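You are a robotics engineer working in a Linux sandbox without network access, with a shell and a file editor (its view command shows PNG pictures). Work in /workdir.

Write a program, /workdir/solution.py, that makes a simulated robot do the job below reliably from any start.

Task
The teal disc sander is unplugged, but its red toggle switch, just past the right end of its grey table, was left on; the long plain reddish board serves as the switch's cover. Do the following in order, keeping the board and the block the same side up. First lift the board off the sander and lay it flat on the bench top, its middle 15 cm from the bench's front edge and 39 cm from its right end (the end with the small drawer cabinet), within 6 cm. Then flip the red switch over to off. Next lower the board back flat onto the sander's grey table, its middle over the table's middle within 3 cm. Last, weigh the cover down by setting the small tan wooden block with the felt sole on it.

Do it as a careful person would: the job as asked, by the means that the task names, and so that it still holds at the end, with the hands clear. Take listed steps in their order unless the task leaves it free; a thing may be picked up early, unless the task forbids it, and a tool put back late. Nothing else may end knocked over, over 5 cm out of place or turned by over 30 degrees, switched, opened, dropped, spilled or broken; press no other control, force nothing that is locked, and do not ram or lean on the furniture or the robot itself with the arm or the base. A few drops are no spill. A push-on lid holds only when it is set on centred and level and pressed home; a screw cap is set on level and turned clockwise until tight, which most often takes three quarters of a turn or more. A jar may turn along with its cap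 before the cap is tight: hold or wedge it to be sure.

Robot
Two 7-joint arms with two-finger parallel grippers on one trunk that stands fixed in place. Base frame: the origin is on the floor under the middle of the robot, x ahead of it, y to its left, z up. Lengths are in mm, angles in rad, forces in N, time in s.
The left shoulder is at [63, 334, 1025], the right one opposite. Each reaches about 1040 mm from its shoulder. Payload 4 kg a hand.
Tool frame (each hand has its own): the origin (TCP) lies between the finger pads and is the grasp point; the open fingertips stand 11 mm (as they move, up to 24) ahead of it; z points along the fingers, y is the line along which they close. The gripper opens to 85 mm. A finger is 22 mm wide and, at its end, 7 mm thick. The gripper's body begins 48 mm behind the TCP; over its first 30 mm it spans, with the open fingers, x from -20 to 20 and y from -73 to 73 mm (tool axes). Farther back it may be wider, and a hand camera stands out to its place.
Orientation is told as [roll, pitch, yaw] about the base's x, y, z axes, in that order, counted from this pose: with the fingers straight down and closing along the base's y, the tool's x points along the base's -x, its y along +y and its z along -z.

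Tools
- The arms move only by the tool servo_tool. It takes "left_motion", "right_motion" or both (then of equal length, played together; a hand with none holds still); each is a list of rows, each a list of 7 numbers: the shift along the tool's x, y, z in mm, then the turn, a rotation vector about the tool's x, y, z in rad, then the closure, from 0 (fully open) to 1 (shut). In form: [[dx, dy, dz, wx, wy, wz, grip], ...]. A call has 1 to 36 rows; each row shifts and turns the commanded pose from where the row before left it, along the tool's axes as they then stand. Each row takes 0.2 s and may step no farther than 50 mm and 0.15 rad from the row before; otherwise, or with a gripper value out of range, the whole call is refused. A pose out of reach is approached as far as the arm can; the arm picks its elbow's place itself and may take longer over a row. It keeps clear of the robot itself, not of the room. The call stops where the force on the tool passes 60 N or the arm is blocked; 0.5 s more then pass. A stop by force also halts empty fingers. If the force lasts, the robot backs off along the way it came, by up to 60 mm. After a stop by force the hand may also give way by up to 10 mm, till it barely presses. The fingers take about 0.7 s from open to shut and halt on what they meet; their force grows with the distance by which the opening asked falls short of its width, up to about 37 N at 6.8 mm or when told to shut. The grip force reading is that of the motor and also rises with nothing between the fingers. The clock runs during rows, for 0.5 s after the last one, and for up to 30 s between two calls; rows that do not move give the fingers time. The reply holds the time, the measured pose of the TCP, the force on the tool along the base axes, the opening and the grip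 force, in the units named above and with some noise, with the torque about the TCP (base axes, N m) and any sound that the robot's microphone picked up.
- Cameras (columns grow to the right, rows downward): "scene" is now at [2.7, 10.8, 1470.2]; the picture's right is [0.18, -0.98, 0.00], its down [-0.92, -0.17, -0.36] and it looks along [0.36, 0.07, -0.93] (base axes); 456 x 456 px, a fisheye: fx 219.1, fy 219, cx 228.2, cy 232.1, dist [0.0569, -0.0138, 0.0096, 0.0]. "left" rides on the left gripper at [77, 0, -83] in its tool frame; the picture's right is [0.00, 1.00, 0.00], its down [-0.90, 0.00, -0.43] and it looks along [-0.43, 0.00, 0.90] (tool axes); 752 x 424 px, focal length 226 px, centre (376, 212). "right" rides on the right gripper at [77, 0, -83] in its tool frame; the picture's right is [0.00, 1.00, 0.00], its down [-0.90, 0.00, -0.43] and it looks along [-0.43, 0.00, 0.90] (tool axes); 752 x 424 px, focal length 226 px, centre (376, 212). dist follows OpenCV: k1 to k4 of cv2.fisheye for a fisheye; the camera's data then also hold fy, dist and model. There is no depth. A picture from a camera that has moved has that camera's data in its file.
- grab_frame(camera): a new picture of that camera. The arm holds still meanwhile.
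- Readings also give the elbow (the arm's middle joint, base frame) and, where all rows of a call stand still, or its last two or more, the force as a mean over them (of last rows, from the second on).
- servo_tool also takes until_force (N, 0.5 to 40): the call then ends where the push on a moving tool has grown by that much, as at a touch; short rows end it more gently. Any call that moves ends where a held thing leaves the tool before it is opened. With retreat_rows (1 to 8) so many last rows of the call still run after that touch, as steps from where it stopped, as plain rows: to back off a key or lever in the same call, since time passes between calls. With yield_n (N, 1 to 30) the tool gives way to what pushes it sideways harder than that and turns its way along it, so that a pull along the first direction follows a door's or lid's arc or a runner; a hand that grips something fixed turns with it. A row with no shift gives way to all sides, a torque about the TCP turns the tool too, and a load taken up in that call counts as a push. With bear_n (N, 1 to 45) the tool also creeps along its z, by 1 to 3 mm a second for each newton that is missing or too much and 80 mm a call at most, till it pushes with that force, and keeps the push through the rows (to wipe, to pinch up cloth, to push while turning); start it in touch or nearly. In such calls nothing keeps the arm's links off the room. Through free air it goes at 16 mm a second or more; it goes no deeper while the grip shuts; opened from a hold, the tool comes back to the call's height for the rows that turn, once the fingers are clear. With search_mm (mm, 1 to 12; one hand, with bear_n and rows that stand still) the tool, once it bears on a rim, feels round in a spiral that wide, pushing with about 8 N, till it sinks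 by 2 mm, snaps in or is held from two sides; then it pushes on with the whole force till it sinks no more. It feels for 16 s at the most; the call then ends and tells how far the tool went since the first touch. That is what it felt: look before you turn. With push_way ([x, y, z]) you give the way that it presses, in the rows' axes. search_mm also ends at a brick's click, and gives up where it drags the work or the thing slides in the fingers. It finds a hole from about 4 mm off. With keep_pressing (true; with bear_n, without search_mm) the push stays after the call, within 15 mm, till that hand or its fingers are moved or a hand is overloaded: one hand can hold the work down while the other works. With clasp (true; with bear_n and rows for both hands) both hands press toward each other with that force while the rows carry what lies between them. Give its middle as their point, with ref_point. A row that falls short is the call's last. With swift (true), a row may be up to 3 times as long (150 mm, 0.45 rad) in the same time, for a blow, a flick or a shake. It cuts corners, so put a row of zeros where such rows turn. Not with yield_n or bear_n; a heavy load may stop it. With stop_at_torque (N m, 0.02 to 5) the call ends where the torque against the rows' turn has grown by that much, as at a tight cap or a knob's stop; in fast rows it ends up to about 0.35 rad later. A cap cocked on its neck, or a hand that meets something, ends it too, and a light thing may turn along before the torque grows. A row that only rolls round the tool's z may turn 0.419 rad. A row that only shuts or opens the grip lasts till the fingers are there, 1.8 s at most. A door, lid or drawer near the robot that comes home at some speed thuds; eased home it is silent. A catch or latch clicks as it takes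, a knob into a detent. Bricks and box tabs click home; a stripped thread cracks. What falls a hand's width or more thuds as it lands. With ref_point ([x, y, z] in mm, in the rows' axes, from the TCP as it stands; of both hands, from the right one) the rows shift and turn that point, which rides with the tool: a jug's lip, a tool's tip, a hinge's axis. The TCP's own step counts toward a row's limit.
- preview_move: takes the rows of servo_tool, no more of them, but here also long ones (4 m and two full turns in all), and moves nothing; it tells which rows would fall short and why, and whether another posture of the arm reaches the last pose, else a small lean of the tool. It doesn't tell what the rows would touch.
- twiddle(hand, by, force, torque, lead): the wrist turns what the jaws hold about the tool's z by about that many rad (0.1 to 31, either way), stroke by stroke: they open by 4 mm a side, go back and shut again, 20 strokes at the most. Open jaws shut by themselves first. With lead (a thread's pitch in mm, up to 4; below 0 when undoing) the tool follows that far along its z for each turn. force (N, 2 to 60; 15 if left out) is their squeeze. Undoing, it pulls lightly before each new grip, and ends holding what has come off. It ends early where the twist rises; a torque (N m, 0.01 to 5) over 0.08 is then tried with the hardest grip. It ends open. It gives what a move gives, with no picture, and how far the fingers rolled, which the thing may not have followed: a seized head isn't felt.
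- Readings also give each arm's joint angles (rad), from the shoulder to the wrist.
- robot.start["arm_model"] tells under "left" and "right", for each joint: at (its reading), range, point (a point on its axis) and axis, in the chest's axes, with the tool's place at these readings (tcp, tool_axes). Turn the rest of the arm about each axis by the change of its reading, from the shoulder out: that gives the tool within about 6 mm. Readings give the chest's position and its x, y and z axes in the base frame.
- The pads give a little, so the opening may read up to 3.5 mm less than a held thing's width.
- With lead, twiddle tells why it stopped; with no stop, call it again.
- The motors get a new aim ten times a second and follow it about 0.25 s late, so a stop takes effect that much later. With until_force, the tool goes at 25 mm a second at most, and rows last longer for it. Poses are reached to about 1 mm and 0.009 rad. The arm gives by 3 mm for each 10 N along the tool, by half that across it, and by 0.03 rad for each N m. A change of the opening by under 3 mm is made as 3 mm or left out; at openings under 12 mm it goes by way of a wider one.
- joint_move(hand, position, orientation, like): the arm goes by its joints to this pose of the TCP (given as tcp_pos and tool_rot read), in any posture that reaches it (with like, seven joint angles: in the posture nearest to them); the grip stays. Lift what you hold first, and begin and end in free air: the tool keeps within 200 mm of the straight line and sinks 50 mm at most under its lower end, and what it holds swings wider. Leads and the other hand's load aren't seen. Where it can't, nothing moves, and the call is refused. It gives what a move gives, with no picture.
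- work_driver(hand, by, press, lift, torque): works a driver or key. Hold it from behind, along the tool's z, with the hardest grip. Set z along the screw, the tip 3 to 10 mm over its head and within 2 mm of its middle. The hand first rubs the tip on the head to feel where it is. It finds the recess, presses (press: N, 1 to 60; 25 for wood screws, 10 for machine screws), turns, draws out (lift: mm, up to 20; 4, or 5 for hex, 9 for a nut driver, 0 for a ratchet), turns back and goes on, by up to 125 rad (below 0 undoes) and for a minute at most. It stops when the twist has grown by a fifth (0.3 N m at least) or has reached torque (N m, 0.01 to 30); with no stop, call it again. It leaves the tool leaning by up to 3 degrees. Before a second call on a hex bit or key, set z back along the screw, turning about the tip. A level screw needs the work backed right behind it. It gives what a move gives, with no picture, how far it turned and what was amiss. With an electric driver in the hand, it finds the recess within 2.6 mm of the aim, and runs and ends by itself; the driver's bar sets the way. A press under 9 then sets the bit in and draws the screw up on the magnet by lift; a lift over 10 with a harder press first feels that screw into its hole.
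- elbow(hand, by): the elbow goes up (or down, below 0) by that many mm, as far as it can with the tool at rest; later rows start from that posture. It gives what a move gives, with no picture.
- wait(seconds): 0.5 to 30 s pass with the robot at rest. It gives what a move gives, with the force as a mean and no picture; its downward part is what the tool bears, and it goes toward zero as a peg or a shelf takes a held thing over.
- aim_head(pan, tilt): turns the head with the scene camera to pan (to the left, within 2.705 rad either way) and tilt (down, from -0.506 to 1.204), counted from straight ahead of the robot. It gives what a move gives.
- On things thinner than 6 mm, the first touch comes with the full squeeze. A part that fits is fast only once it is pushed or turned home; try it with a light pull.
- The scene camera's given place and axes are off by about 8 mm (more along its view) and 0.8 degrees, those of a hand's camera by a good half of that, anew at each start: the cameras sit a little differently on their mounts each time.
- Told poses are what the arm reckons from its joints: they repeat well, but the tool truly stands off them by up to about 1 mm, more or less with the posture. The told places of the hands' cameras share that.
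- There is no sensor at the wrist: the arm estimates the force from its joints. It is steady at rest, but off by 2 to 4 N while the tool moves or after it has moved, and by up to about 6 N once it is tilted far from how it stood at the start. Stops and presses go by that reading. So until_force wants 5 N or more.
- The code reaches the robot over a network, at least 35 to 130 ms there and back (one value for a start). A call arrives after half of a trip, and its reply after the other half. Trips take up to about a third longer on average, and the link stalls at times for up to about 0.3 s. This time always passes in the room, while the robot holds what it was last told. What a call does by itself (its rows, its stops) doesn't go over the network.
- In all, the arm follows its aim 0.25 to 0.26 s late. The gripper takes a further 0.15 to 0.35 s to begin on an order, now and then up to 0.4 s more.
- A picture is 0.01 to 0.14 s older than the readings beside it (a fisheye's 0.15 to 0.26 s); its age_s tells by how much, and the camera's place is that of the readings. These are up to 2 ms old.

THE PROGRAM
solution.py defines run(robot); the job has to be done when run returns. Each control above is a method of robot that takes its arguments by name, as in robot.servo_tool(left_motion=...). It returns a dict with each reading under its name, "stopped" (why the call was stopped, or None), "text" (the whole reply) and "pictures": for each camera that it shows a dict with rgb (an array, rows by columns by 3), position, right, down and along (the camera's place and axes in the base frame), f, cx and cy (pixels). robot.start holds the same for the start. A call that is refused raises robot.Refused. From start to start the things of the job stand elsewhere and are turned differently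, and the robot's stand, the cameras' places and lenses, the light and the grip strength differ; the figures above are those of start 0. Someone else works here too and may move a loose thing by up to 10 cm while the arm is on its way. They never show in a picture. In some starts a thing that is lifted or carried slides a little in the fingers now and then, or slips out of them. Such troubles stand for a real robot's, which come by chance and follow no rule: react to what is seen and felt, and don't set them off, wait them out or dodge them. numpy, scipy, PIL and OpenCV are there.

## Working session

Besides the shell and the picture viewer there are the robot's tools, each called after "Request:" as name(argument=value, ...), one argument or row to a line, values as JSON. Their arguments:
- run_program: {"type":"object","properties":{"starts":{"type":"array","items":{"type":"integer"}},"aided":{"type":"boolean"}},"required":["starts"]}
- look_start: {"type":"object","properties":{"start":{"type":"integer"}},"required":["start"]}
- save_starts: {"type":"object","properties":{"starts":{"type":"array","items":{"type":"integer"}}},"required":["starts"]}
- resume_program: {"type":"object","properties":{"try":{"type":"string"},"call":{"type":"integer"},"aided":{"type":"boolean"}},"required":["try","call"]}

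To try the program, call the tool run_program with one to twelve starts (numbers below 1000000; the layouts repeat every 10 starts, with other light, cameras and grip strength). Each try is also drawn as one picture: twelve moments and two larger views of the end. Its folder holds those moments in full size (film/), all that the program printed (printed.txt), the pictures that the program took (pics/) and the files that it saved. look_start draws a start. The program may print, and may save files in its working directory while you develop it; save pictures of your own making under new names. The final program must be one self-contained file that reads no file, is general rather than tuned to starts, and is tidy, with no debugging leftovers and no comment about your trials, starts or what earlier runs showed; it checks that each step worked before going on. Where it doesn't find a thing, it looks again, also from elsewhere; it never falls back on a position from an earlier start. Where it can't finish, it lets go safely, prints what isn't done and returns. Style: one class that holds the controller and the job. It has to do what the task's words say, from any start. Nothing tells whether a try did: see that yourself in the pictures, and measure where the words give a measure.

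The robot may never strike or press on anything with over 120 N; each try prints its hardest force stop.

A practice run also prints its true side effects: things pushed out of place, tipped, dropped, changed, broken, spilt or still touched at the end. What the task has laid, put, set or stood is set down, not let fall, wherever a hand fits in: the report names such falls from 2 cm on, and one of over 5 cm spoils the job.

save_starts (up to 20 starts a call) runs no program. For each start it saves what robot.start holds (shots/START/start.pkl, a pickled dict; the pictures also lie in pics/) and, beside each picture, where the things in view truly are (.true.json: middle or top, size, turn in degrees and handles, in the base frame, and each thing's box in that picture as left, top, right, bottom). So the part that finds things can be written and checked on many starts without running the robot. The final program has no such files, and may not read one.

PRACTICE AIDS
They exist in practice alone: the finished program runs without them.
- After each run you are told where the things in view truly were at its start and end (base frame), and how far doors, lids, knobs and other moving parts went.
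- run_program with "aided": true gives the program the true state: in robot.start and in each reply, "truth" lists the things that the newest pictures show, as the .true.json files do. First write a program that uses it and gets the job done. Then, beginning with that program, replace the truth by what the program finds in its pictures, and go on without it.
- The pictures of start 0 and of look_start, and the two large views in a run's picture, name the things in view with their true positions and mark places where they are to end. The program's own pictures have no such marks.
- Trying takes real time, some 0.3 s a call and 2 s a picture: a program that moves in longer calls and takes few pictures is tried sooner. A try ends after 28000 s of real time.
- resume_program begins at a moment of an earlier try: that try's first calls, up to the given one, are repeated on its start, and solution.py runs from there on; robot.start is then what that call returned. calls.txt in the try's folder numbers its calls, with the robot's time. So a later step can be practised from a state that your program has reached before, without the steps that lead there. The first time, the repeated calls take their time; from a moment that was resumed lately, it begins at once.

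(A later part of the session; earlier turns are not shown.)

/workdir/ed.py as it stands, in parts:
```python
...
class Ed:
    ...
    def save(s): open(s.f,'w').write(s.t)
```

View /workdir/runs/024_start74/film.png

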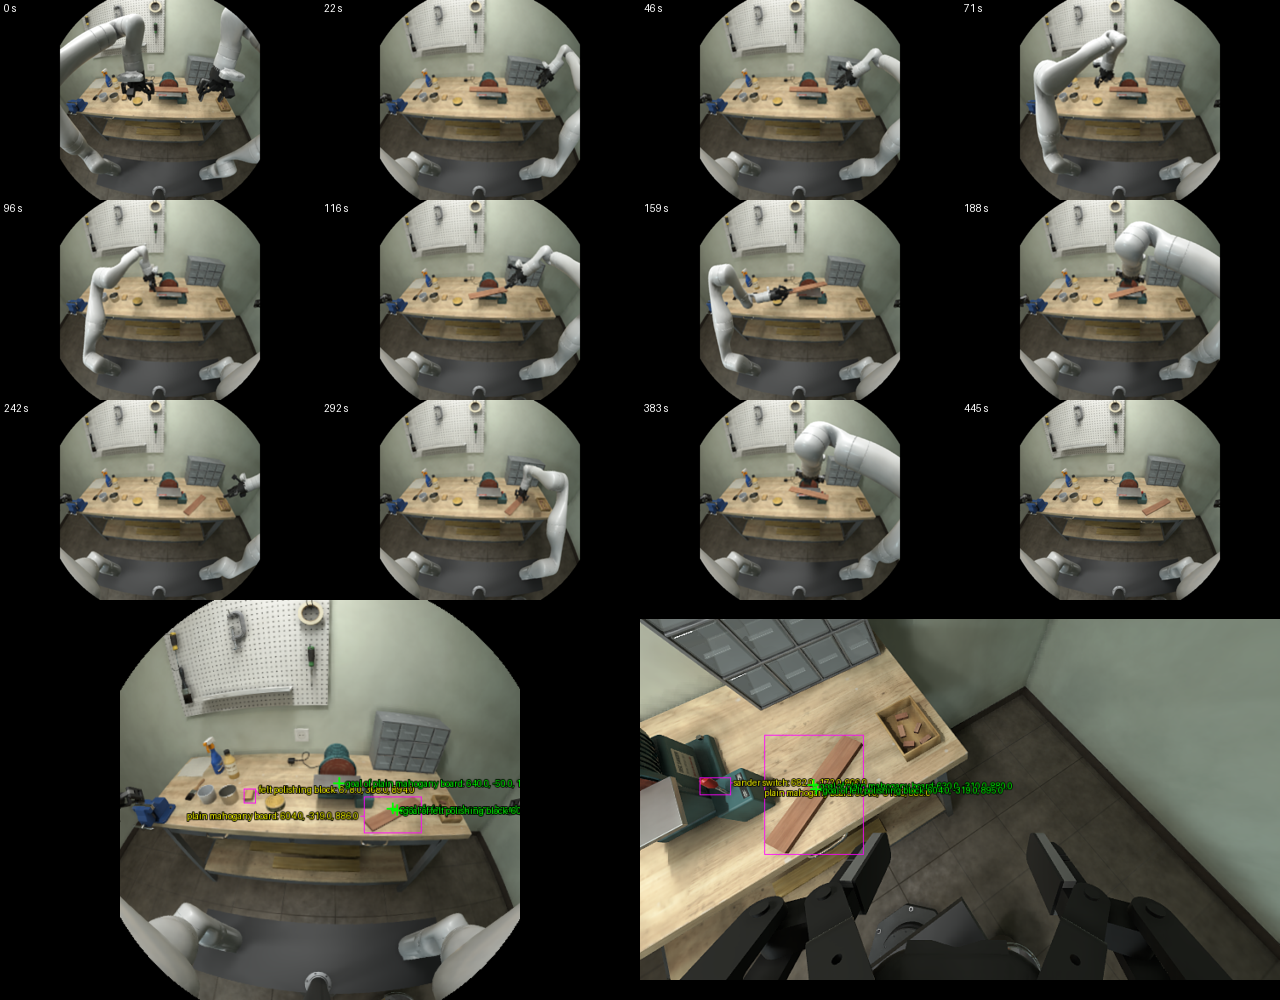

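```bash
cd /workdir && cp src.py src_v5.py && cp src.py solution.py && cmp src.py solution.py && grep -nE "open\(|truth|pickle|import " solution.py; cat judge.py
```

```text
8:import contextlib
9:import itertools
10:from types import SimpleNamespace
12:import cv2
13:import numpy as np
14:from numpy.linalg import inv, norm
15:from scipy import ndimage
16:from scipy.optimize import least_squares
17:from scipy.spatial.transform import Rotation
# Rectify the program's pictures onto the bench and measure the board against the true goal.
from data import *
import src as S, sys, re
from PIL import Image
from multiprocessing import Pool
from types import SimpleNamespace as NS
inv=np.linalg.inv
ST={i:tp(start(i)[1]['sander table']) for i in range(10)}
def case(run):
    i=int(re.search(r'start(\d+)',run)[1])%10; J=job(i); J.sander=ST[i]; out=[]; best=None
    goal=ST[i]@pose((-10,-260,-124)); st=np.arange(-260,260,1.5); G=np.stack(np.broadcast_arrays(-st[:,None],-st,6.),-1); P=S.moved(goal,G); knobs=[]
    for f in sorted(glob.glob(run+'/pics/*.json')):
        cam=f.split('_')[-1][:-5]; p=json.load(open(f))
        if cam=='scene' or '/000_' in f or p['position'][2]<1200: continue
        p={k:np.array(x) for k,x in p.items()}; p['rgb']=np.array(Image.open(f[:-4]+'png').convert('RGB'))
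        J.hand=cam; J.state={cam+'_grip_width':85.}; J.robot=NS(grab_frame=lambda camera:dict(pictures={camera:p})); v=J.look(); n=int(f.split('/')[-1][:3])
        k=J.find_knob(v)
        if k is not None and np.linalg.norm((inv(ST[i])@v.eye)[:2,3]-(0,-122))<130: knobs.append(f"{n}:{'off' if k[0]<28 else 'on'}")
        m=(S.behind(v,J.mask(v,'board')&~v.blind,P)>.5).astype(np.uint8); m=cv2.morphologyEx(m,cv2.MORPH_CLOSE,S.disc(7))
        for c in cv2.findContours(m,cv2.RETR_EXTERNAL,cv2.CHAIN_APPROX_NONE)[0]:
            (x,y),(w,h),a=cv2.minAreaRect(c); L,W=max(w,h)*1.5,min(w,h)*1.5
            if 308<L<338 and 52<W<78:
                du,dv=260-y*1.5,260-x*1.5; out.append(f'{n}:{np.hypot(du,dv):.0f}')
                if best is None:
                    sp=S.pixels(v,S.moved(inv(v.eye),P)).astype(np.float32); best=cv2.remap(v.rgb,sp[...,0],sp[...,1],cv2.INTER_LINEAR)
                    cv2.circle(best,(173,173),40,(0,160,0),1); cv2.circle(best,(int(x),int(y)),2,(0,0,255),-1); cv2.putText(best,run[-3:],(5,20),0,.6,(0,0,255),2)
    return f"{run[5:]} aside(call:mm off) {' '.join(out[:6])} | knob {' '.join(knobs[:5])}", best if best is not None else np.zeros((347,347,3),np.uint8)
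if __name__=='__main__':
    with Pool(2) as Q: R=Q.map(case,sorted(glob.glob('runs/'+sys.argv[1]+'*')),1)
    print('\n'.join(r[0] for r in R)); I=[r[1] for r in R]; k=(len(I)+1)//2; I+=[I[0]*0]*(2*k-len(I))
    Image.fromarray(cv2.resize(np.vstack([np.hstack(I[:k]),np.hstack(I[k:])]),None,fx=.75,fy=.75,interpolation=cv2.INTER_AREA)).save('v.png')
```

Request:
run_program(
  starts=[120,121,122,123,124,125,126,127,128,129],
)

```text
start 120: the program ran to its end; ended at 420 s after 186 calls; force stops 0; side effects: none; picture: runs/025_start120/film.png
truly, at the start (base frame, mm): plain mahogany board middle [558.0, -53.0, 1016.0], turned 0.0 degrees; sander table top [590.0, -50.0, 1010.0], turned 0.0 degrees; felt polishing block middle [744.0, 300.0, 894.0], turned -60.0 degrees; sanding disc middle [654.0, -50.0, 1015.0], turned to 0.0 degrees (shut 0.0, open 360.0); wax tin middle [580.0, 204.0, 895.0], turned -90.0 degrees
truly, at the end (base frame, mm): plain mahogany board middle [589.0, -51.0, 1016.0], turned 0.0 degrees; sander switch middle [608.0, -172.0, 966.0], turned to -24.0 degrees (shut -24.0, open 24.0); sander table top [590.0, -50.0, 1010.0], turned 0.0 degrees; felt polishing block middle [586.0, -51.0, 1036.0], turned -67.0 degrees; wood offcut middle [520.0, -620.0, 891.0], turned -82.0 degrees; wood offcut middle [533.0, -576.0, 891.0], turned -122.0 degrees
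truly, parts that move: sanding disc turns from 0 (shut) to 360 (open) degrees: 0 at the start, 0 to 0 on the way, 0 at the end; sander switch turns from -24 (shut) to 24 (open) degrees: 24 at the start, -24 to 24 on the way, -24 at the end; top second small parts cabinet drawer slides from 0 (shut) to 125 (open) mm: 0 at the start, 0 to 0 on the way, 0 at the end; right side bench drawer slides from 0 (shut) to 385 (open) mm: 0 at the start, 0 to 0 on the way, 0 at the end; top left small parts cabinet drawer slides from 0 (shut) to 125 (open) mm: 0 at the start, 0 to 0 on the way, 0 at the end; top third small parts cabinet drawer slides from 0 (shut) to 125 (open) mm: 0 at the start, 0 to 0 on the way, 0 at the end; middle left small parts cabinet drawer slides from 0 (shut) to 125 (open) mm: 0 at the start, 0 to 0 on the way, 0 at the end; middle second small parts cabinet drawer slides from 0 (shut) to 125 (open) mm: 0 at the start, 0 to 0 on the way, 0 at the end
Trying again: the right arm was stopped: stopped in row 6 (right hand): the held thing left the tool; the commanded pose is now the measured one
The job is done.

start 121: the program ran to its end; ended at 409 s after 161 calls; force stops 0; side effects: none; picture: runs/025_start121/film.png
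truly, at the start (base frame, mm): plain mahogany board middle [326.0, -544.0, 1016.0], turned -45.0 degrees; side bench top top [472.0, -571.0, 880.0], turned -135.0 degrees; sander table top [311.0, -523.0, 1010.0], turned -45.0 degrees; felt polishing block middle [655.0, -279.0, 894.0], turned 134.0 degrees; sanding disc middle [357.0, -569.0, 1015.0], turned to 0.0 degrees (shut 0.0, open 360.0); wax tin middle [489.0, -331.0, 895.0], turned -135.0 degrees; oil pot middle [680.0, -182.0, 910.0], turned -45.0 degrees
truly, at the end (base frame, mm): plain mahogany board middle [307.0, -523.0, 1016.0], turned -45.0 degrees; sander table top [311.0, -523.0, 1010.0], turned -45.0 degrees; felt polishing block middle [307.0, -522.0, 1036.0], turned 68.0 degrees; sanding disc middle [357.0, -569.0, 1015.0], turned to 0.0 degrees (shut 0.0, open 360.0)
truly, parts that move: sanding disc turns from 0 (shut) to 360 (open) degrees: 0 at the start, 0 to 0 on the way, 0 at the end; right side bench drawer slides from 0 (shut) to 385 (open) mm: 0 at the start, 0 to 0 on the way, 0 at the end; top left small parts cabinet drawer slides from 0 (shut) to 125 (open) mm: 0 at the start, 0 to 0 on the way, 0 at the end; middle left small parts cabinet drawer slides from 0 (shut) to 125 (open) mm: 0 at the start, 0 to 0 on the way, 0 at the end; bottom left small parts cabinet drawer slides from 0 (shut) to 125 (open) mm: 0 at the start, 0 to 0 on the way, 0 at the end; middle second small parts cabinet drawer slides from 0 (shut) to 125 (open) mm: 0 at the start, 0 to 0 on the way, 0 at the end; bottom second small parts cabinet drawer slides from 0 (shut) to 125 (open) mm: 0 at the start, 0 to 0 on the way, 0 at the end; bottom third small parts cabinet drawer slides from 0 (shut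) to 125 (open) mm: 0 at the start, 0 to 0 on the way, 0 at the end
The job is done.

start 122: the program ran to its end; ended at 393 s after 159 calls; force stops 0; side effects: none; picture: runs/025_start122/film.png
truly, at the start (base frame, mm): plain mahogany board middle [359.0, -495.0, 1016.0], turned -45.0 degrees; sander table top [346.0, -488.0, 1010.0], turned -45.0 degrees; felt polishing block middle [462.0, -185.0, 894.0], turned -178.0 degrees; sanding disc middle [392.0, -534.0, 1015.0], turned to 0.0 degrees (shut 0.0, open 360.0); wax tin middle [531.0, -289.0, 895.0], turned -135.0 degrees
truly, at the end (base frame, mm): plain mahogany board middle [342.0, -487.0, 1016.0], turned -45.0 degrees; sander table top [346.0, -488.0, 1010.0], turned -45.0 degrees; felt polishing block middle [342.0, -486.0, 1036.0], turned 157.0 degrees; sanding disc middle [392.0, -534.0, 1015.0], turned to 0.0 degrees (shut 0.0, open 360.0)
truly, parts that move: sanding disc turns from 0 (shut) to 360 (open) degrees: 0 at the start, 0 to 0 on the way, 0 at the end; right side bench drawer slides from 0 (shut) to 385 (open) mm: 0 at the start, 0 to 0 on the way, 0 at the end; top left small parts cabinet drawer slides from 0 (shut) to 125 (open) mm: 0 at the start, 0 to 0 on the way, 0 at the end; middle left small parts cabinet drawer slides from 0 (shut) to 125 (open) mm: 0 at the start, 0 to 0 on the way, 0 at the end; bottom left small parts cabinet drawer slides from 0 (shut) to 125 (open) mm: 0 at the start, 0 to 0 on the way, 0 at the end; top second small parts cabinet drawer slides from 0 (shut) to 125 (open) mm: 0 at the start, 0 to 0 on the way, 0 at the end; middle second small parts cabinet drawer slides from 0 (shut) to 125 (open) mm: 0 at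 the start, 0 to 0 on the way, 0 at the end; sander switch turns from -24 (shut) to 24 (open) degrees: 24 at the start, -24 to 24 on the way, -24 at the end
The job is done.

start 123: the program ran to its end; ended at 366 s after 147 calls; force stops 0; side effects: none; picture: runs/025_start123/film.png
truly, at the start (base frame, mm): plain mahogany board middle [471.0, 331.0, 1016.0], turned 45.0 degrees; side bench top top [536.0, 508.0, 880.0], turned -45.0 degrees; sander table top [488.0, 346.0, 1010.0], turned 45.0 degrees; felt polishing block middle [193.0, 605.0, 894.0], turned -36.0 degrees; sanding disc middle [534.0, 392.0, 1015.0], turned to 0.0 degrees (shut 0.0, open 360.0); wax tin middle [308.0, 512.0, 895.0], turned -45.0 degrees
truly, at the end (base frame, mm): plain mahogany board middle [486.0, 343.0, 1016.0], turned 45.0 degrees; side bench top top [536.0, 508.0, 880.0], turned -45.0 degrees; sander table top [488.0, 346.0, 1010.0], turned 45.0 degrees; felt polishing block middle [487.0, 344.0, 1036.0], turned -112.0 degrees; wax tin middle [308.0, 512.0, 895.0], turned -45.0 degrees; sanding disc middle [534.0, 392.0, 1015.0], turned to 0.0 degrees (shut 0.0, open 360.0); oil pot middle [160.0, 703.0, 910.0], turned 45.0 degrees
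truly, parts that move: sanding disc turns from 0 (shut) to 360 (open) degrees: 0 at the start, 0 to 0 on the way, 0 at the end; sander switch turns from -24 (shut) to 24 (open) degrees: 24 at the start, -24 to 24 on the way, -24 at the end; right side bench drawer slides from 0 (shut) to 385 (open) mm: 0 at the start, 0 to 0 on the way, 0 at the end; top left small parts cabinet drawer slides from 0 (shut) to 125 (open) mm: 0 at the start, 0 to 0 on the way, 0 at the end; middle left small parts cabinet drawer slides from 0 (shut) to 125 (open) mm: 0 at the start, 0 to 0 on the way, 0 at the end; top second small parts cabinet drawer slides from 0 (shut) to 125 (open) mm: 0 at the start, 0 to 0 on the way, 0 at the end; middle second small parts cabinet drawer slides from 0 (shut) to 125 (open) mm: 0 at the start, 0 to 0 on the way, 0 at the end; bottom left small parts cabinet drawer slides from 0 (shut) to 125 (open) mm: 0 at the start, 0 to 0 on the way, 0 at the end
The job is done.

start 124: the program ran to its end; ended at 350 s after 152 calls; force stops 0; side effects: none; picture: runs/025_start124/film.png
truly, at the start (base frame, mm): plain mahogany board middle [660.0, -49.0, 1016.0], turned 0.0 degrees; side bench top top [788.0, 30.0, 880.0], turned -90.0 degrees; sander switch middle [682.0, -172.0, 966.0], turned to 24.0 degrees (shut -24.0, open 24.0); sander table top [640.0, -50.0, 1010.0], turned 0.0 degrees; felt polishing block middle [678.0, 368.0, 894.0], turned -175.0 degrees; wax tin middle [630.0, 225.0, 895.0], turned -90.0 degrees; sanding disc middle [704.0, -50.0, 1015.0], turned to 0.0 degrees (shut 0.0, open 360.0)
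truly, at the end (base frame, mm): plain mahogany board middle [639.0, -52.0, 1016.0], turned 0.0 degrees; sander switch middle [658.0, -172.0, 966.0], turned to -24.0 degrees (shut -24.0, open 24.0); sander table top [640.0, -50.0, 1010.0], turned 0.0 degrees; felt polishing block middle [639.0, -51.0, 1036.0], turned 90.0 degrees
truly, parts that move: sander switch turns from -24 (shut) to 24 (open) degrees: 24 at the start, -24 to 24 on the way, -24 at the end; sanding disc turns from 0 (shut) to 360 (open) degrees: 0 at the start, 0 to 0 on the way, 0 at the end; right side bench drawer slides from 0 (shut) to 385 (open) mm: 0 at the start, 0 to 0 on the way, 0 at the end; top left small parts cabinet drawer slides from 0 (shut) to 125 (open) mm: 0 at the start, 0 to 0 on the way, 0 at the end; middle left small parts cabinet drawer slides from 0 (shut) to 125 (open) mm: 0 at the start, 0 to 0 on the way, 0 at the end; bottom left small parts cabinet drawer slides from 0 (shut) to 125 (open) mm: 0 at the start, 0 to 0 on the way, 0 at the end; middle second small parts cabinet drawer slides from 0 (shut) to 125 (open) mm: 0 at the start, 0 to 0 on the way, 0 at the end; middle third small parts cabinet drawer slides from 0 (shut) to 125 (open) mm: 0 at the start, 0 to 0 on the way, 0 at the end
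The job is done.

start 125: the program ran to its end; ended at 354 s after 155 calls; force stops 0; side effects: none; picture: runs/025_start125/film.png
truly, at the start (base frame, mm): plain mahogany board middle [596.0, -4.0, 1016.0], turned 0.0 degrees; sander switch middle [632.0, -122.0, 966.0], turned to 24.0 degrees (shut -24.0, open 24.0); sander table top [590.0, 0.0, 1010.0], turned 0.0 degrees; felt polishing block middle [705.0, 306.0, 894.0], turned 34.0 degrees; sanding disc middle [654.0, 0.0, 1015.0], turned to 0.0 degrees (shut 0.0, open 360.0); wax tin middle [580.0, 274.0, 895.0], turned -90.0 degrees
truly, at the end (base frame, mm): plain mahogany board middle [587.0, 0.0, 1016.0], turned 0.0 degrees; side bench top top [738.0, 80.0, 880.0], turned -90.0 degrees; sander switch middle [608.0, -122.0, 966.0], turned to -24.0 degrees (shut -24.0, open 24.0); sander table top [590.0, 0.0, 1010.0], turned 0.0 degrees; felt polishing block middle [586.0, 1.0, 1036.0], turned 22.0 degrees; wood offcut middle [520.0, -570.0, 891.0], turned -82.0 degrees; wood offcut middle [533.0, -526.0, 891.0], turned -122.0 degrees
truly, parts that move: sander switch turns from -24 (shut) to 24 (open) degrees: 24 at the start, -24 to 24 on the way, -24 at the end; sanding disc turns from 0 (shut) to 360 (open) degrees: 0 at the start, 0 to 0 on the way, 0 at the end; top second small parts cabinet drawer slides from 0 (shut) to 125 (open) mm: 0 at the start, 0 to 0 on the way, 0 at the end; top left small parts cabinet drawer slides from 0 (shut) to 125 (open) mm: 0 at the start, 0 to 0 on the way, 0 at the end; top third small parts cabinet drawer slides from 0 (shut) to 125 (open) mm: 0 at the start, 0 to 0 on the way, 0 at the end; middle second small parts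 cabinet drawer slides from 0 (shut) to 125 (open) mm: 0 at the start, 0 to 0 on the way, 0 at the end; right side bench drawer slides from 0 (shut) to 385 (open) mm: 0 at the start, 0 to 0 on the way, 0 at the end; middle left small parts cabinet drawer slides from 0 (shut) to 125 (open) mm: 0 at the start, 0 to 0 on the way, 0 at the end
The job is done.

start 126: the program ran to its end; ended at 419 s after 178 calls; force stops 0; side effects: none; picture: runs/025_start126/film.png
truly, at the start (base frame, mm): plain mahogany board middle [496.0, 349.0, 1016.0], turned 45.0 degrees; side bench top top [536.0, 508.0, 880.0], turned -45.0 degrees; sander table top [488.0, 346.0, 1010.0], turned 45.0 degrees; felt polishing block middle [384.0, 675.0, 894.0], turned -103.0 degrees; sanding disc middle [534.0, 392.0, 1015.0], turned to 0.0 degrees (shut 0.0, open 360.0); wax tin middle [289.0, 532.0, 895.0], turned -45.0 degrees
truly, at the end (base frame, mm): plain mahogany board middle [488.0, 343.0, 1016.0], turned 45.0 degrees; side bench top top [536.0, 508.0, 880.0], turned -45.0 degrees; sander table top [488.0, 346.0, 1010.0], turned 45.0 degrees; felt polishing block middle [488.0, 343.0, 1036.0], turned -135.0 degrees; wax tin middle [289.0, 532.0, 895.0], turned -45.0 degrees; sanding disc middle [534.0, 392.0, 1015.0], turned to 0.0 degrees (shut 0.0, open 360.0)
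truly, parts that move: sanding disc turns from 0 (shut) to 360 (open) degrees: 0 at the start, 0 to 0 on the way, 0 at the end; sander switch turns from -24 (shut) to 24 (open) degrees: 24 at the start, -24 to 24 on the way, -24 at the end; right side bench drawer slides from 0 (shut) to 385 (open) mm: 0 at the start, 0 to 0 on the way, 0 at the end; top left small parts cabinet drawer slides from 0 (shut) to 125 (open) mm: 0 at the start, 0 to 0 on the way, 0 at the end; middle left small parts cabinet drawer slides from 0 (shut) to 125 (open) mm: 0 at the start, 0 to 0 on the way, 0 at the end; top second small parts cabinet drawer slides from 0 (shut) to 125 (open) mm: 0 at the start, 0 to 0 on the way, 0 at the end; middle second small parts cabinet drawer slides from 0 (shut) to 125 (open) mm: 0 at the start, 0 to 0 on the way, 0 at the end; bottom left small parts cabinet drawer slides from 0 (shut) to 125 (open) mm: 0 at the start, 0 to 0 on the way, 0 at the end
Trying again: the left arm was stopped: stopped in row 3 (left hand): the held thing left the tool; the commanded pose is now the measured one
The job is done.

start 127: the program ran to its end; ended at 397 s after 167 calls; force stops 0; side effects: none; picture: runs/025_start127/film.png
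truly, at the start (base frame, mm): plain mahogany board middle [668.0, -50.0, 1016.0], turned 0.0 degrees; side bench top top [788.0, 30.0, 880.0], turned -90.0 degrees; sander switch middle [682.0, -172.0, 966.0], turned to 24.0 degrees (shut -24.0, open 24.0); sander table top [640.0, -50.0, 1010.0], turned 0.0 degrees; felt polishing block middle [518.0, 386.0, 894.0], turned -58.0 degrees; wax tin middle [591.0, 260.0, 895.0], turned -90.0 degrees; sanding disc middle [704.0, -50.0, 1015.0], turned to 0.0 degrees (shut 0.0, open 360.0)
truly, at the end (base frame, mm): plain mahogany board middle [636.0, -50.0, 1016.0], turned 180.0 degrees; sander switch middle [658.0, -172.0, 966.0], turned to -24.0 degrees (shut -24.0, open 24.0); sander table top [640.0, -50.0, 1010.0], turned 0.0 degrees; felt polishing block middle [638.0, -50.0, 1036.0], turned -22.0 degrees
truly, parts that move: sander switch turns from -24 (shut) to 24 (open) degrees: 24 at the start, -24 to 24 on the way, -24 at the end; sanding disc turns from 0 (shut) to 360 (open) degrees: 0 at the start, 0 to 0 on the way, 0 at the end; top second small parts cabinet drawer slides from 0 (shut) to 125 (open) mm: 0 at the start, 0 to 0 on the way, 0 at the end; right side bench drawer slides from 0 (shut) to 385 (open) mm: 0 at the start, 0 to 0 on the way, 0 at the end; top left small parts cabinet drawer slides from 0 (shut) to 125 (open) mm: 0 at the start, 0 to 0 on the way, 0 at the end; top third small parts cabinet drawer slides from 0 (shut) to 125 (open) mm: 0 at the start, 0 to 0 on the way, 0 at the end; water sprayer trigger turns from 0 (shut) to 20 (open) degrees: -0 at the start, -0 to -0 on the way, -0 at the end; left side bench drawer slides from 0 (shut) to 385 (open) mm: 0 at the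 start, 0 to 0 on the way, 0 at the end
The job is done.

start 128: the program ran to its end; ended at 392 s after 158 calls; force stops 0; side effects: none; picture: runs/025_start128/film.png
truly, at the start (base frame, mm): plain mahogany board middle [332.0, -541.0, 1016.0], turned -45.0 degrees; side bench top top [473.0, -571.0, 880.0], turned -135.0 degrees; sander table top [311.0, -523.0, 1010.0], turned -45.0 degrees; felt polishing block middle [719.0, -400.0, 894.0], turned -123.0 degrees; sanding disc middle [357.0, -569.0, 1015.0], turned to 0.0 degrees (shut 0.0, open 360.0); wax tin middle [492.0, -329.0, 895.0], turned -135.0 degrees; oil pot middle [682.0, -180.0, 910.0], turned -45.0 degrees
truly, at the end (base frame, mm): plain mahogany board middle [306.0, -523.0, 1016.0], turned -45.0 degrees; sander table top [311.0, -523.0, 1010.0], turned -45.0 degrees; felt polishing block middle [306.0, -521.0, 1036.0], turned -156.0 degrees; sanding disc middle [357.0, -569.0, 1015.0], turned to 0.0 degrees (shut 0.0, open 360.0)
truly, parts that move: sanding disc turns from 0 (shut) to 360 (open) degrees: 0 at the start, 0 to 0 on the way, 0 at the end; right side bench drawer slides from 0 (shut) to 385 (open) mm: 0 at the start, 0 to 0 on the way, 0 at the end; middle left small parts cabinet drawer slides from 0 (shut) to 125 (open) mm: 0 at the start, 0 to 0 on the way, 0 at the end; bottom left small parts cabinet drawer slides from 0 (shut) to 125 (open) mm: 0 at the start, 0 to 0 on the way, 0 at the end; bottom second small parts cabinet drawer slides from 0 (shut) to 125 (open) mm: 0 at the start, 0 to 0 on the way, 0 at the end; sander switch turns from -24 (shut) to 24 (open) degrees: 24 at the start, -24 to 24 on the way, -24 at the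 end; middle second small parts cabinet drawer slides from 0 (shut) to 125 (open) mm: 0 at the start, 0 to 0 on the way, 0 at the end; bottom third small parts cabinet drawer slides from 0 (shut) to 125 (open) mm: 0 at the start, 0 to 0 on the way, 0 at the end
The job is done.

start 129: the program ran to its end; ended at 624 s after 253 calls; force stops 0; side effects: none; picture: runs/025_start129/film.png
truly, at the start (base frame, mm): plain mahogany board middle [668.0, -102.0, 1016.0], turned 0.0 degrees; side bench top top [788.0, -20.0, 880.0], turned -90.0 degrees; sander switch middle [682.0, -222.0, 966.0], turned to 24.0 degrees (shut -24.0, open 24.0); sander table top [640.0, -100.0, 1010.0], turned 0.0 degrees; felt polishing block middle [725.0, 181.0, 894.0], turned 58.0 degrees; wax tin middle [630.0, 138.0, 895.0], turned -90.0 degrees; sanding disc middle [704.0, -100.0, 1015.0], turned to 0.0 degrees (shut 0.0, open 360.0)
truly, at the end (base frame, mm): plain mahogany board middle [636.0, -101.0, 1016.0], turned 0.0 degrees; sander switch middle [658.0, -222.0, 966.0], turned to -24.0 degrees (shut -24.0, open 24.0); sander table top [640.0, -100.0, 1010.0], turned 0.0 degrees; felt polishing block middle [643.0, -102.0, 1036.0], turned -90.0 degrees
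truly, parts that move: sander switch turns from -24 (shut) to 24 (open) degrees: 24 at the start, -24 to 24 on the way, -24 at the end; sanding disc turns from 0 (shut) to 360 (open) degrees: 0 at the start, 0 to 0 on the way, 0 at the end; top second small parts cabinet drawer slides from 0 (shut) to 125 (open) mm: 0 at the start, 0 to 0 on the way, 0 at the end; top left small parts cabinet drawer slides from 0 (shut) to 125 (open) mm: 0 at the start, 0 to 0 on the way, 0 at the end; top third small parts cabinet drawer slides from 0 (shut) to 125 (open) mm: 0 at the start, 0 to 0 on the way, 0 at the end; right side bench drawer slides from 0 (shut) to 385 (open) mm: 0 at the start, 0 to 0 on the way, 0 at the end; middle second small parts cabinet drawer slides from 0 (shut) to 125 (open) mm: 0 at the start, 0 to 0 on the way, 0 at the end; middle left small parts cabinet drawer slides from 0 (shut) to 125 (open) mm: 0 at the start, 0 to 0 on the way, 0 at the end
Trying again: the right arm was stopped: stopped in row 4 (right hand): the held thing left the tool; the commanded pose is now the measured one
Trying again: the left arm was stopped: stopped in row 7 (left hand): the held thing left the tool; the commanded pose is now the measured one
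The job is done.
```

```bash
cd /workdir && export OMP_NUM_THREADS=1 OPENBLAS_NUM_THREADS=1 && python judge.py 025; cat runs/025_start121/printed.txt | cut -c1-300 | head; for s in 120 126 129; do echo == $s; python rp.py runs/025_start$s 2>&1 | cut -c1-150 | tail -32; done
```

```text
025_start120 aside(call:mm off) 59:19 64:31 88:12 93:10 95:9 109:9 | knob 17:on 19:on 22:on 27:on 95:on
025_start121 aside(call:mm off) 63:8 68:5 73:9 87:9 90:8 96:5 | knob 68:on 73:on 87:off 96:off
025_start122 aside(call:mm off) 63:5 68:8 73:5 87:6 91:5 96:7 | knob 68:on 73:on 87:off 96:off
025_start123 aside(call:mm off) 58:14 63:11 68:13 82:13 84:14 89:11 | knob 14:on 17:on 19:on 22:on 63:on
025_start124 aside(call:mm off) 59:25 64:27 66:24 81:24 85:26 90:26 | knob 66:on 81:off
025_start125 aside(call:mm off) 59:1 64:4 66:1 81:1 85:1 90:3 | knob 66:on 81:off
025_start126 aside(call:mm off) 83:5 88:1 93:8 107:8 109:5 114:1 | knob 17:on 19:on 88:on 93:on 107:off
025_start127 aside(call:mm off) 75:24 80:27 82:23 96:23 99:24 105:26 | knob 60:on 62:on 82:on 96:off
025_start128 aside(call:mm off) 63:8 68:6 73:9 87:9 90:8 96:6 | knob 68:on 73:on 87:off 96:off
025_start129 aside(call:mm off) 59:9 64:3 67:4 81:4 85:8 90:4 | knob 67:on 81:off
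The job is done.
== 120
   (pose differs 391 068_right.json )
   68 #17 find board (-5.7,-239.0,-124.0 y45.5 t0.0) 0.98 0.3s
   (pose differs 363 071_right.json )
   71 #18 knob None
   (pose differs 294 076_right.json )
   76 #19 knob None
   (pose differs 352 078_right.json )
   78 #20 knob None
Trying again: the switch is not in sight
   (pose differs 288 088_right.json )
   88 #21 knob [  44.1 -119.2  -38. ]
   (pose differs 140 093_right.json )
   93 #22 knob [  43.  -118.6  -38. ]
   95 #23 knob [  43.9 -120.5  -38. ]
  109 #24 knob [  14.1 -119.7  -38. ]
   (pose differs 19 112_right.json )
   (pose differs 14 118_right.json )
  118 #26 find board (-14.3,-259.3,-124.0 y44.9 t0.0) 0.85 0.4s
  118 plan right c3.11 grip [   0.  -118.    14.7] cam [-0.0, 1.0, 0.0] stops 5 (-2.0,0.0,6.0 y-0.0 t0.0) 1.1s
  130  #29 hold_as_seen board 1.00 [ 0.8 -4.1 -8. ] [-2.3  0.  -0. ]
  135  #31 hold_as_seen board 0.97 [-1.3 -0.9 -7.5] [-3. -0.  0.]
  149 #34 find board (-1.2,0.4,6.0 y0.2 t0.0) 0.87 0.4s
  158 #36 find board (-1.3,0.4,6.0 y0.3 t0.0) 0.99 0.3s
  169 calib left True [ 2.8 -2.7 -3.6] [-0.09, -0.17, 0.3] 880.1
  177 #42 find block (156.3,351.3,-116.0 y120.1 t0.0) 1.00 0.4s
  183 #44 find block (156.0,350.4,-116.0 y118.5 t0.0) 1.00 0.2s
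  183 plan left c1.01 grip [ 0.   3.  11.3] cam [0.0, 0.97, -0.26] stops 5 (-1.3,0.4,26.0 y112.8 t0.0) 0.9s
  211    fit flat 0.84 (-0.8,1.3,6.0 y0.2 t0.0)
  211    fit free 0.84 (0.0,1.1,5.4 y0.3 t8.0)
  211 #49 find board (-0.8,1.3,6.0 y0.2 t0.0) 0.84 1.4s
  220 #51 find block (-2.4,1.1,26.0 y112.3 t0.0) 0.90 0.4s
The job is done.
== 126
   70 #16 find board (0.9,-0.6,6.0 y-0.1 t0.0) 0.54 1.2s
   (pose differs 350 /072_left.json )
   (pose differs 305 /075_left.json )
   75    fit flat 0.31 (-58.9,-243.0,-124.0 y60.4 t0.0)
   75    fit free 0.57 (-11.1,-254.0,-65.3 y60.5 t1.3)
   75 #18 find board (-11.1,-254.0,-65.3 y60.5 t1.3) 0.57 1.3s
   75 plan left c2.25 grip [ 0.   0.  14.7] cam [-0.0, 1.0, 0.0] stops 4 (-32.6,-265.7,-124.0 y60.0 t0.0) 4.0s
   (pose differs 210 /083_left.json )
   83  #19 look_again board 0.44 [-1.7  1.4  0. ] [-0.   0.  -0.3]
Trying again: the board is not where it was
   (pose differs 216 /088_left.json )
   (pose differs 41 /093_left.json )
   93 #21 find board (-10.8,-254.8,-124.0 y60.4 t0.0) 1.00 0.4s
  107 #22 knob [  15.2 -120.6  -38. ]
  114 #24 find board (-10.8,-255.5,-124.0 y60.5 t0.0) 1.00 0.3s
  114 plan left c3.09 grip [  0.  120.9  16.1] cam [-0.0, -0.99, 0.15] stops 5 (-2.0,-0.0,6.0 y0.0 t0.0) 1.4s
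   (pose differs 25 /119_left.json )
   (pose differs 20 /122_left.json )
   (pose differs 20 /126_left.json )
  126  #27 hold_as_seen board 1.00 [  0.3   3.5 -12.7] [4.8 0.  0. ]
   (pose differs 19 /128_left.json )
   (pose differs 19 /131_left.json )
  145 #31 find board (-1.8,-2.3,6.0 y-0.2 t0.0) 0.90 0.4s
  154 #33 find board (-1.7,-2.0,6.0 y-0.2 t0.0) 0.86 0.4s
  164 #35 find block (160.5,306.4,-116.0 y33.7 t0.0) 0.99 0.4s
  170 #37 find block (160.2,305.8,-116.0 y31.4 t0.0) 1.00 0.2s
  170 plan left c0.47 grip [ 0.   0.  15.9] cam [-1.0, 0.0, 0.0] stops 5 (-1.7,-2.0,26.0 y-0.2 t0.0) 0.9s
  202    fit flat 0.78 (-1.7,-2.2,6.0 y-0.2 t0.0)
  202    fit free 0.87 (-1.2,-2.2,3.8 y-0.1 t5.6)
  202 #42 find board (-1.7,-2.2,6.0 y-0.2 t0.0) 0.78 1.4s
  211 #44 find block (-1.3,-2.1,26.0 y-0.3 t0.0) 0.88 0.4s
The job is done.
== 129
  118  #25 hold_as_seen board 0.00 [0. 0. 0.] [ 0.  0. -0.]
   (pose differs 428 121_right.json )
   (pose differs 495 126_right.json )
  126    fit flat 0.53 (-11.4,-266.8,-124.0 y47.8 t0.0)
  126    fit free 0.84 (-11.1,-268.6,66.4 y48.2 t4.1)
  126 #27 find board (-11.1,-268.6,66.4 y48.2 t4.1) 0.84 0.9s
   (pose differs 108 128_right.json )
   (pose differs 217 138_right.json )
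  138    fit flat 0.52 (-2.3,-0.6,6.0 y-0.0 t0.0)
  138    fit free 0.55 (0.0,-2.8,-2.0 y0.8 t4.8)
  138 #29 find board (-2.3,-0.6,6.0 y-0.0 t0.0) 0.52 1.0s
   (pose differs 152 142_right.json )
   (pose differs 152 147_right.json )
  147    fit flat 0.81 (-2.7,-0.6,6.0 y0.3 t0.0)
  147    fit free 0.95 (-0.3,0.3,2.8 y-0.3 t9.1)
  147 #31 find board (-2.7,-0.6,6.0 y0.3 t0.0) 0.81 1.2s
Traceback (most recent call last):
  File "/workdir/rp.py", line 30, in <module>
    J=P(R()); J.state=dict(clock=0); J.run()
                                     ~~~~~^^
  File "<string>", line 1299, in run
  File "<string>", line 1154, in attempt
  File "<string>", line 1289, in weigh_down
  File "<string>", line 1172, in bring
  File "<string>", line 1020, in locate
  File "<string>", line 848, in engage
  File "<string>", line 834, in look_at
  File "<string>", line 1320, in look
  File "/workdir/rp.py", line 14, in grab_frame
    f=files.pop(0); assert camera in f,(camera,f)
                           ^^^^^^^^^^^
AssertionError: ('left', 'runs/025_start129/pics/152_right.json')
```

View /workdir/runs/025_start129/film.png

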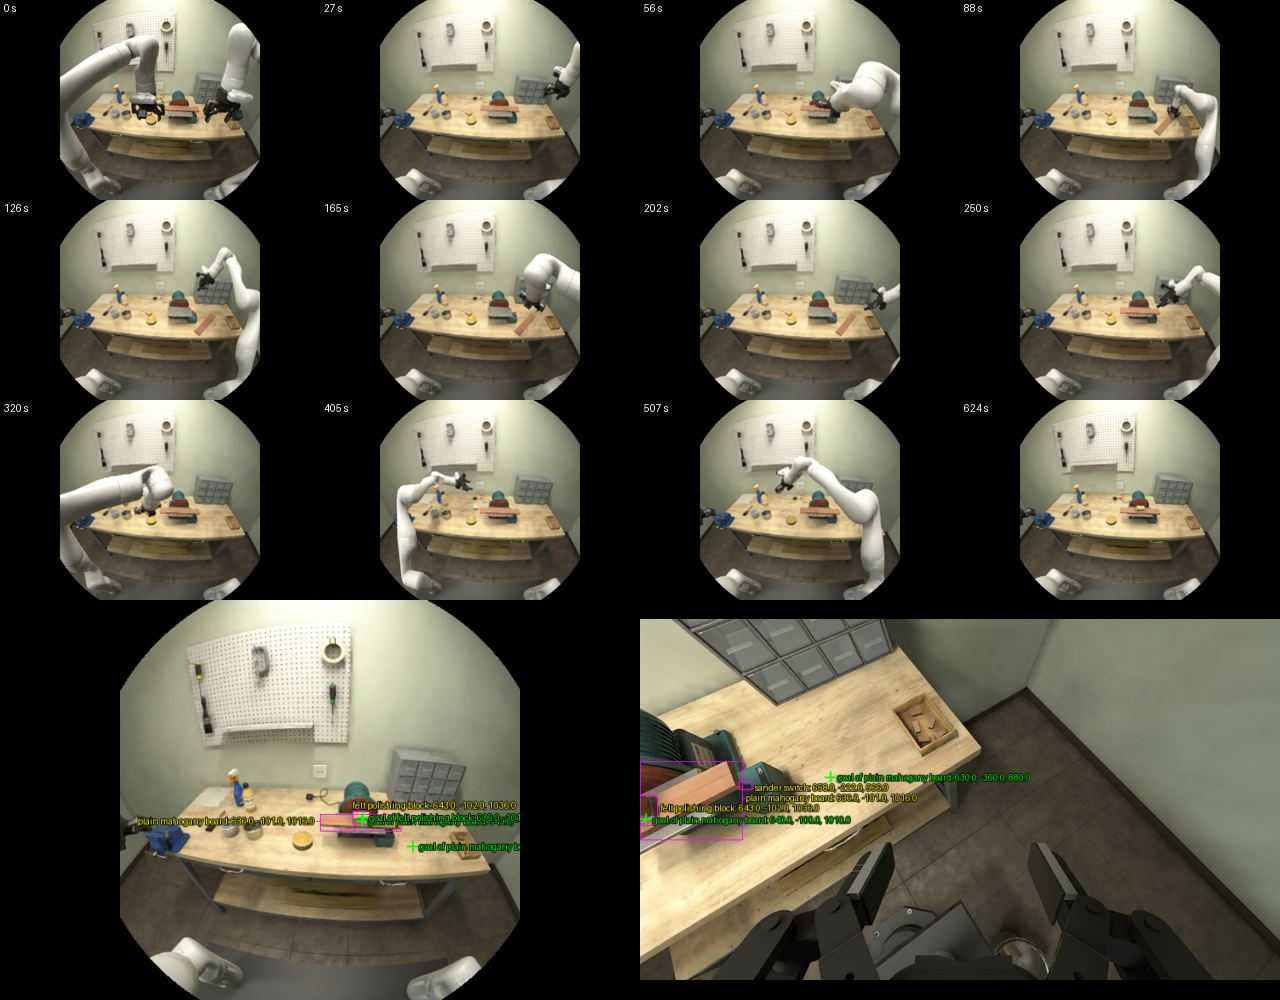

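```bash
cd /workdir && cat > p9.py <<'E'
import sys, glob, cv2, numpy as np
from PIL import Image
run=sys.argv[1]; lo,hi=int(sys.argv[2]),int(sys.argv[3]); step=int(sys.argv[4]) if len(sys.argv)>4 else 1
F=[f for f in sorted(glob.glob(run+'/pics/*.png')) if lo<=int(f.split('/')[-1][:3])<=hi and 'scene' not in f]
F=F[::-1][::step][::-1]
I=[]
for f in F:
    a=np.array(Image.open(f).convert('RGB'))[:330,136:616].copy(); a=cv2.resize(a,None,fx=.66,fy=.66,interpolation=cv2.INTER_AREA)
    cv2.putText(a,f.split('/')[-1][:5],(4,16),0,.5,(0,0,255),2); I.append(a)
I+=[I[0]*0]*(-len(I)%5)
Image.fromarray(np.vstack([np.hstack(I[i:i+5]) for i in range(0,len(I),5)])).save(sys.argv[5] if len(sys.argv)>5 else 'v.png'); print(len(F))
E
python p9.py runs/025_start129 150 260 1 v.png; head -3 runs/025_start129/calls.txt; grep -n "left the tool" runs/025_start12[069]/calls.txt | cut -c1-220
```

```text
22
1 6.1 s joint_move
2 6.2 s grab_frame
3 8.7 s joint_move
```

View /workdir/v.png

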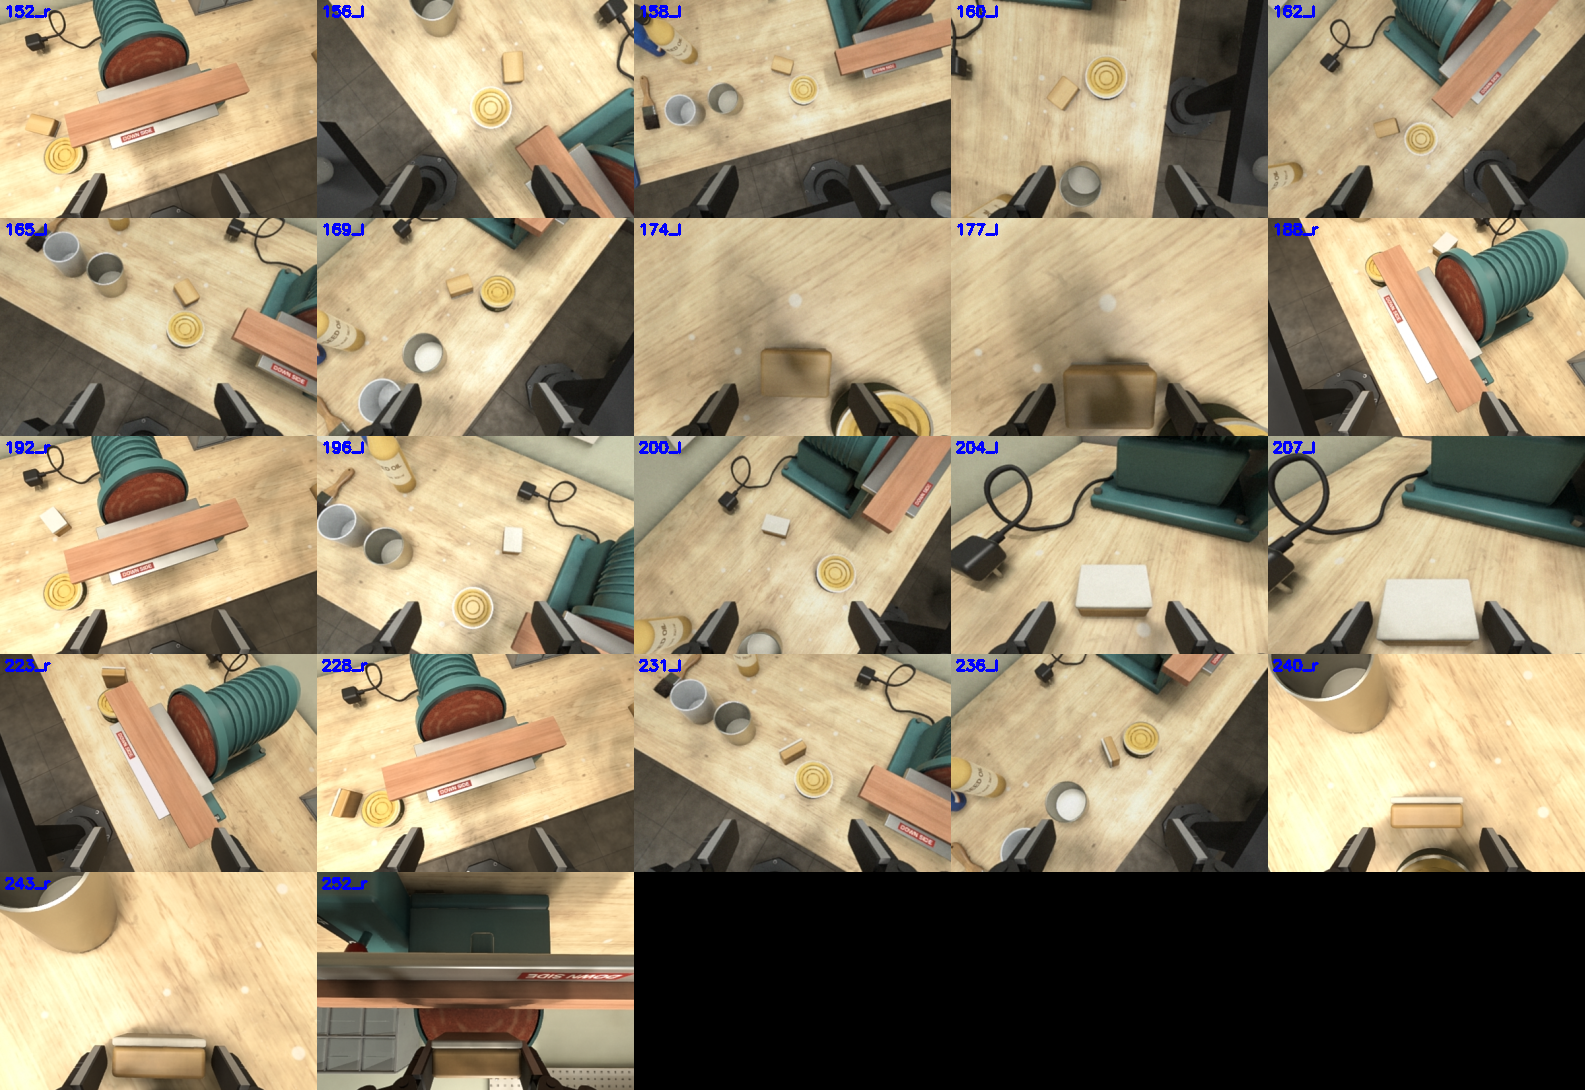

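```bash
cd /workdir && python p9.py runs/025_start129 253 300 1 a.png; python p9.py runs/025_start129 88 128 1 b.png;  python p9.py runs/025_start120 40 70 1 c.png; python p9.py runs/025_start126 40 85 1 d.png; python - <<'E'
from PIL import Image; import numpy as np
A=[np.array(Image.open(f'{n}.png')) for n in 'abcd']
im=Image.fromarray(np.vstack(A)); im=im.resize((int(im.width*.8),int(im.height*.8)),Image.LANCZOS); im.save('v.png'); print(im.size)
E
```

```text
10
9
6
9
(1268, 1395)
```

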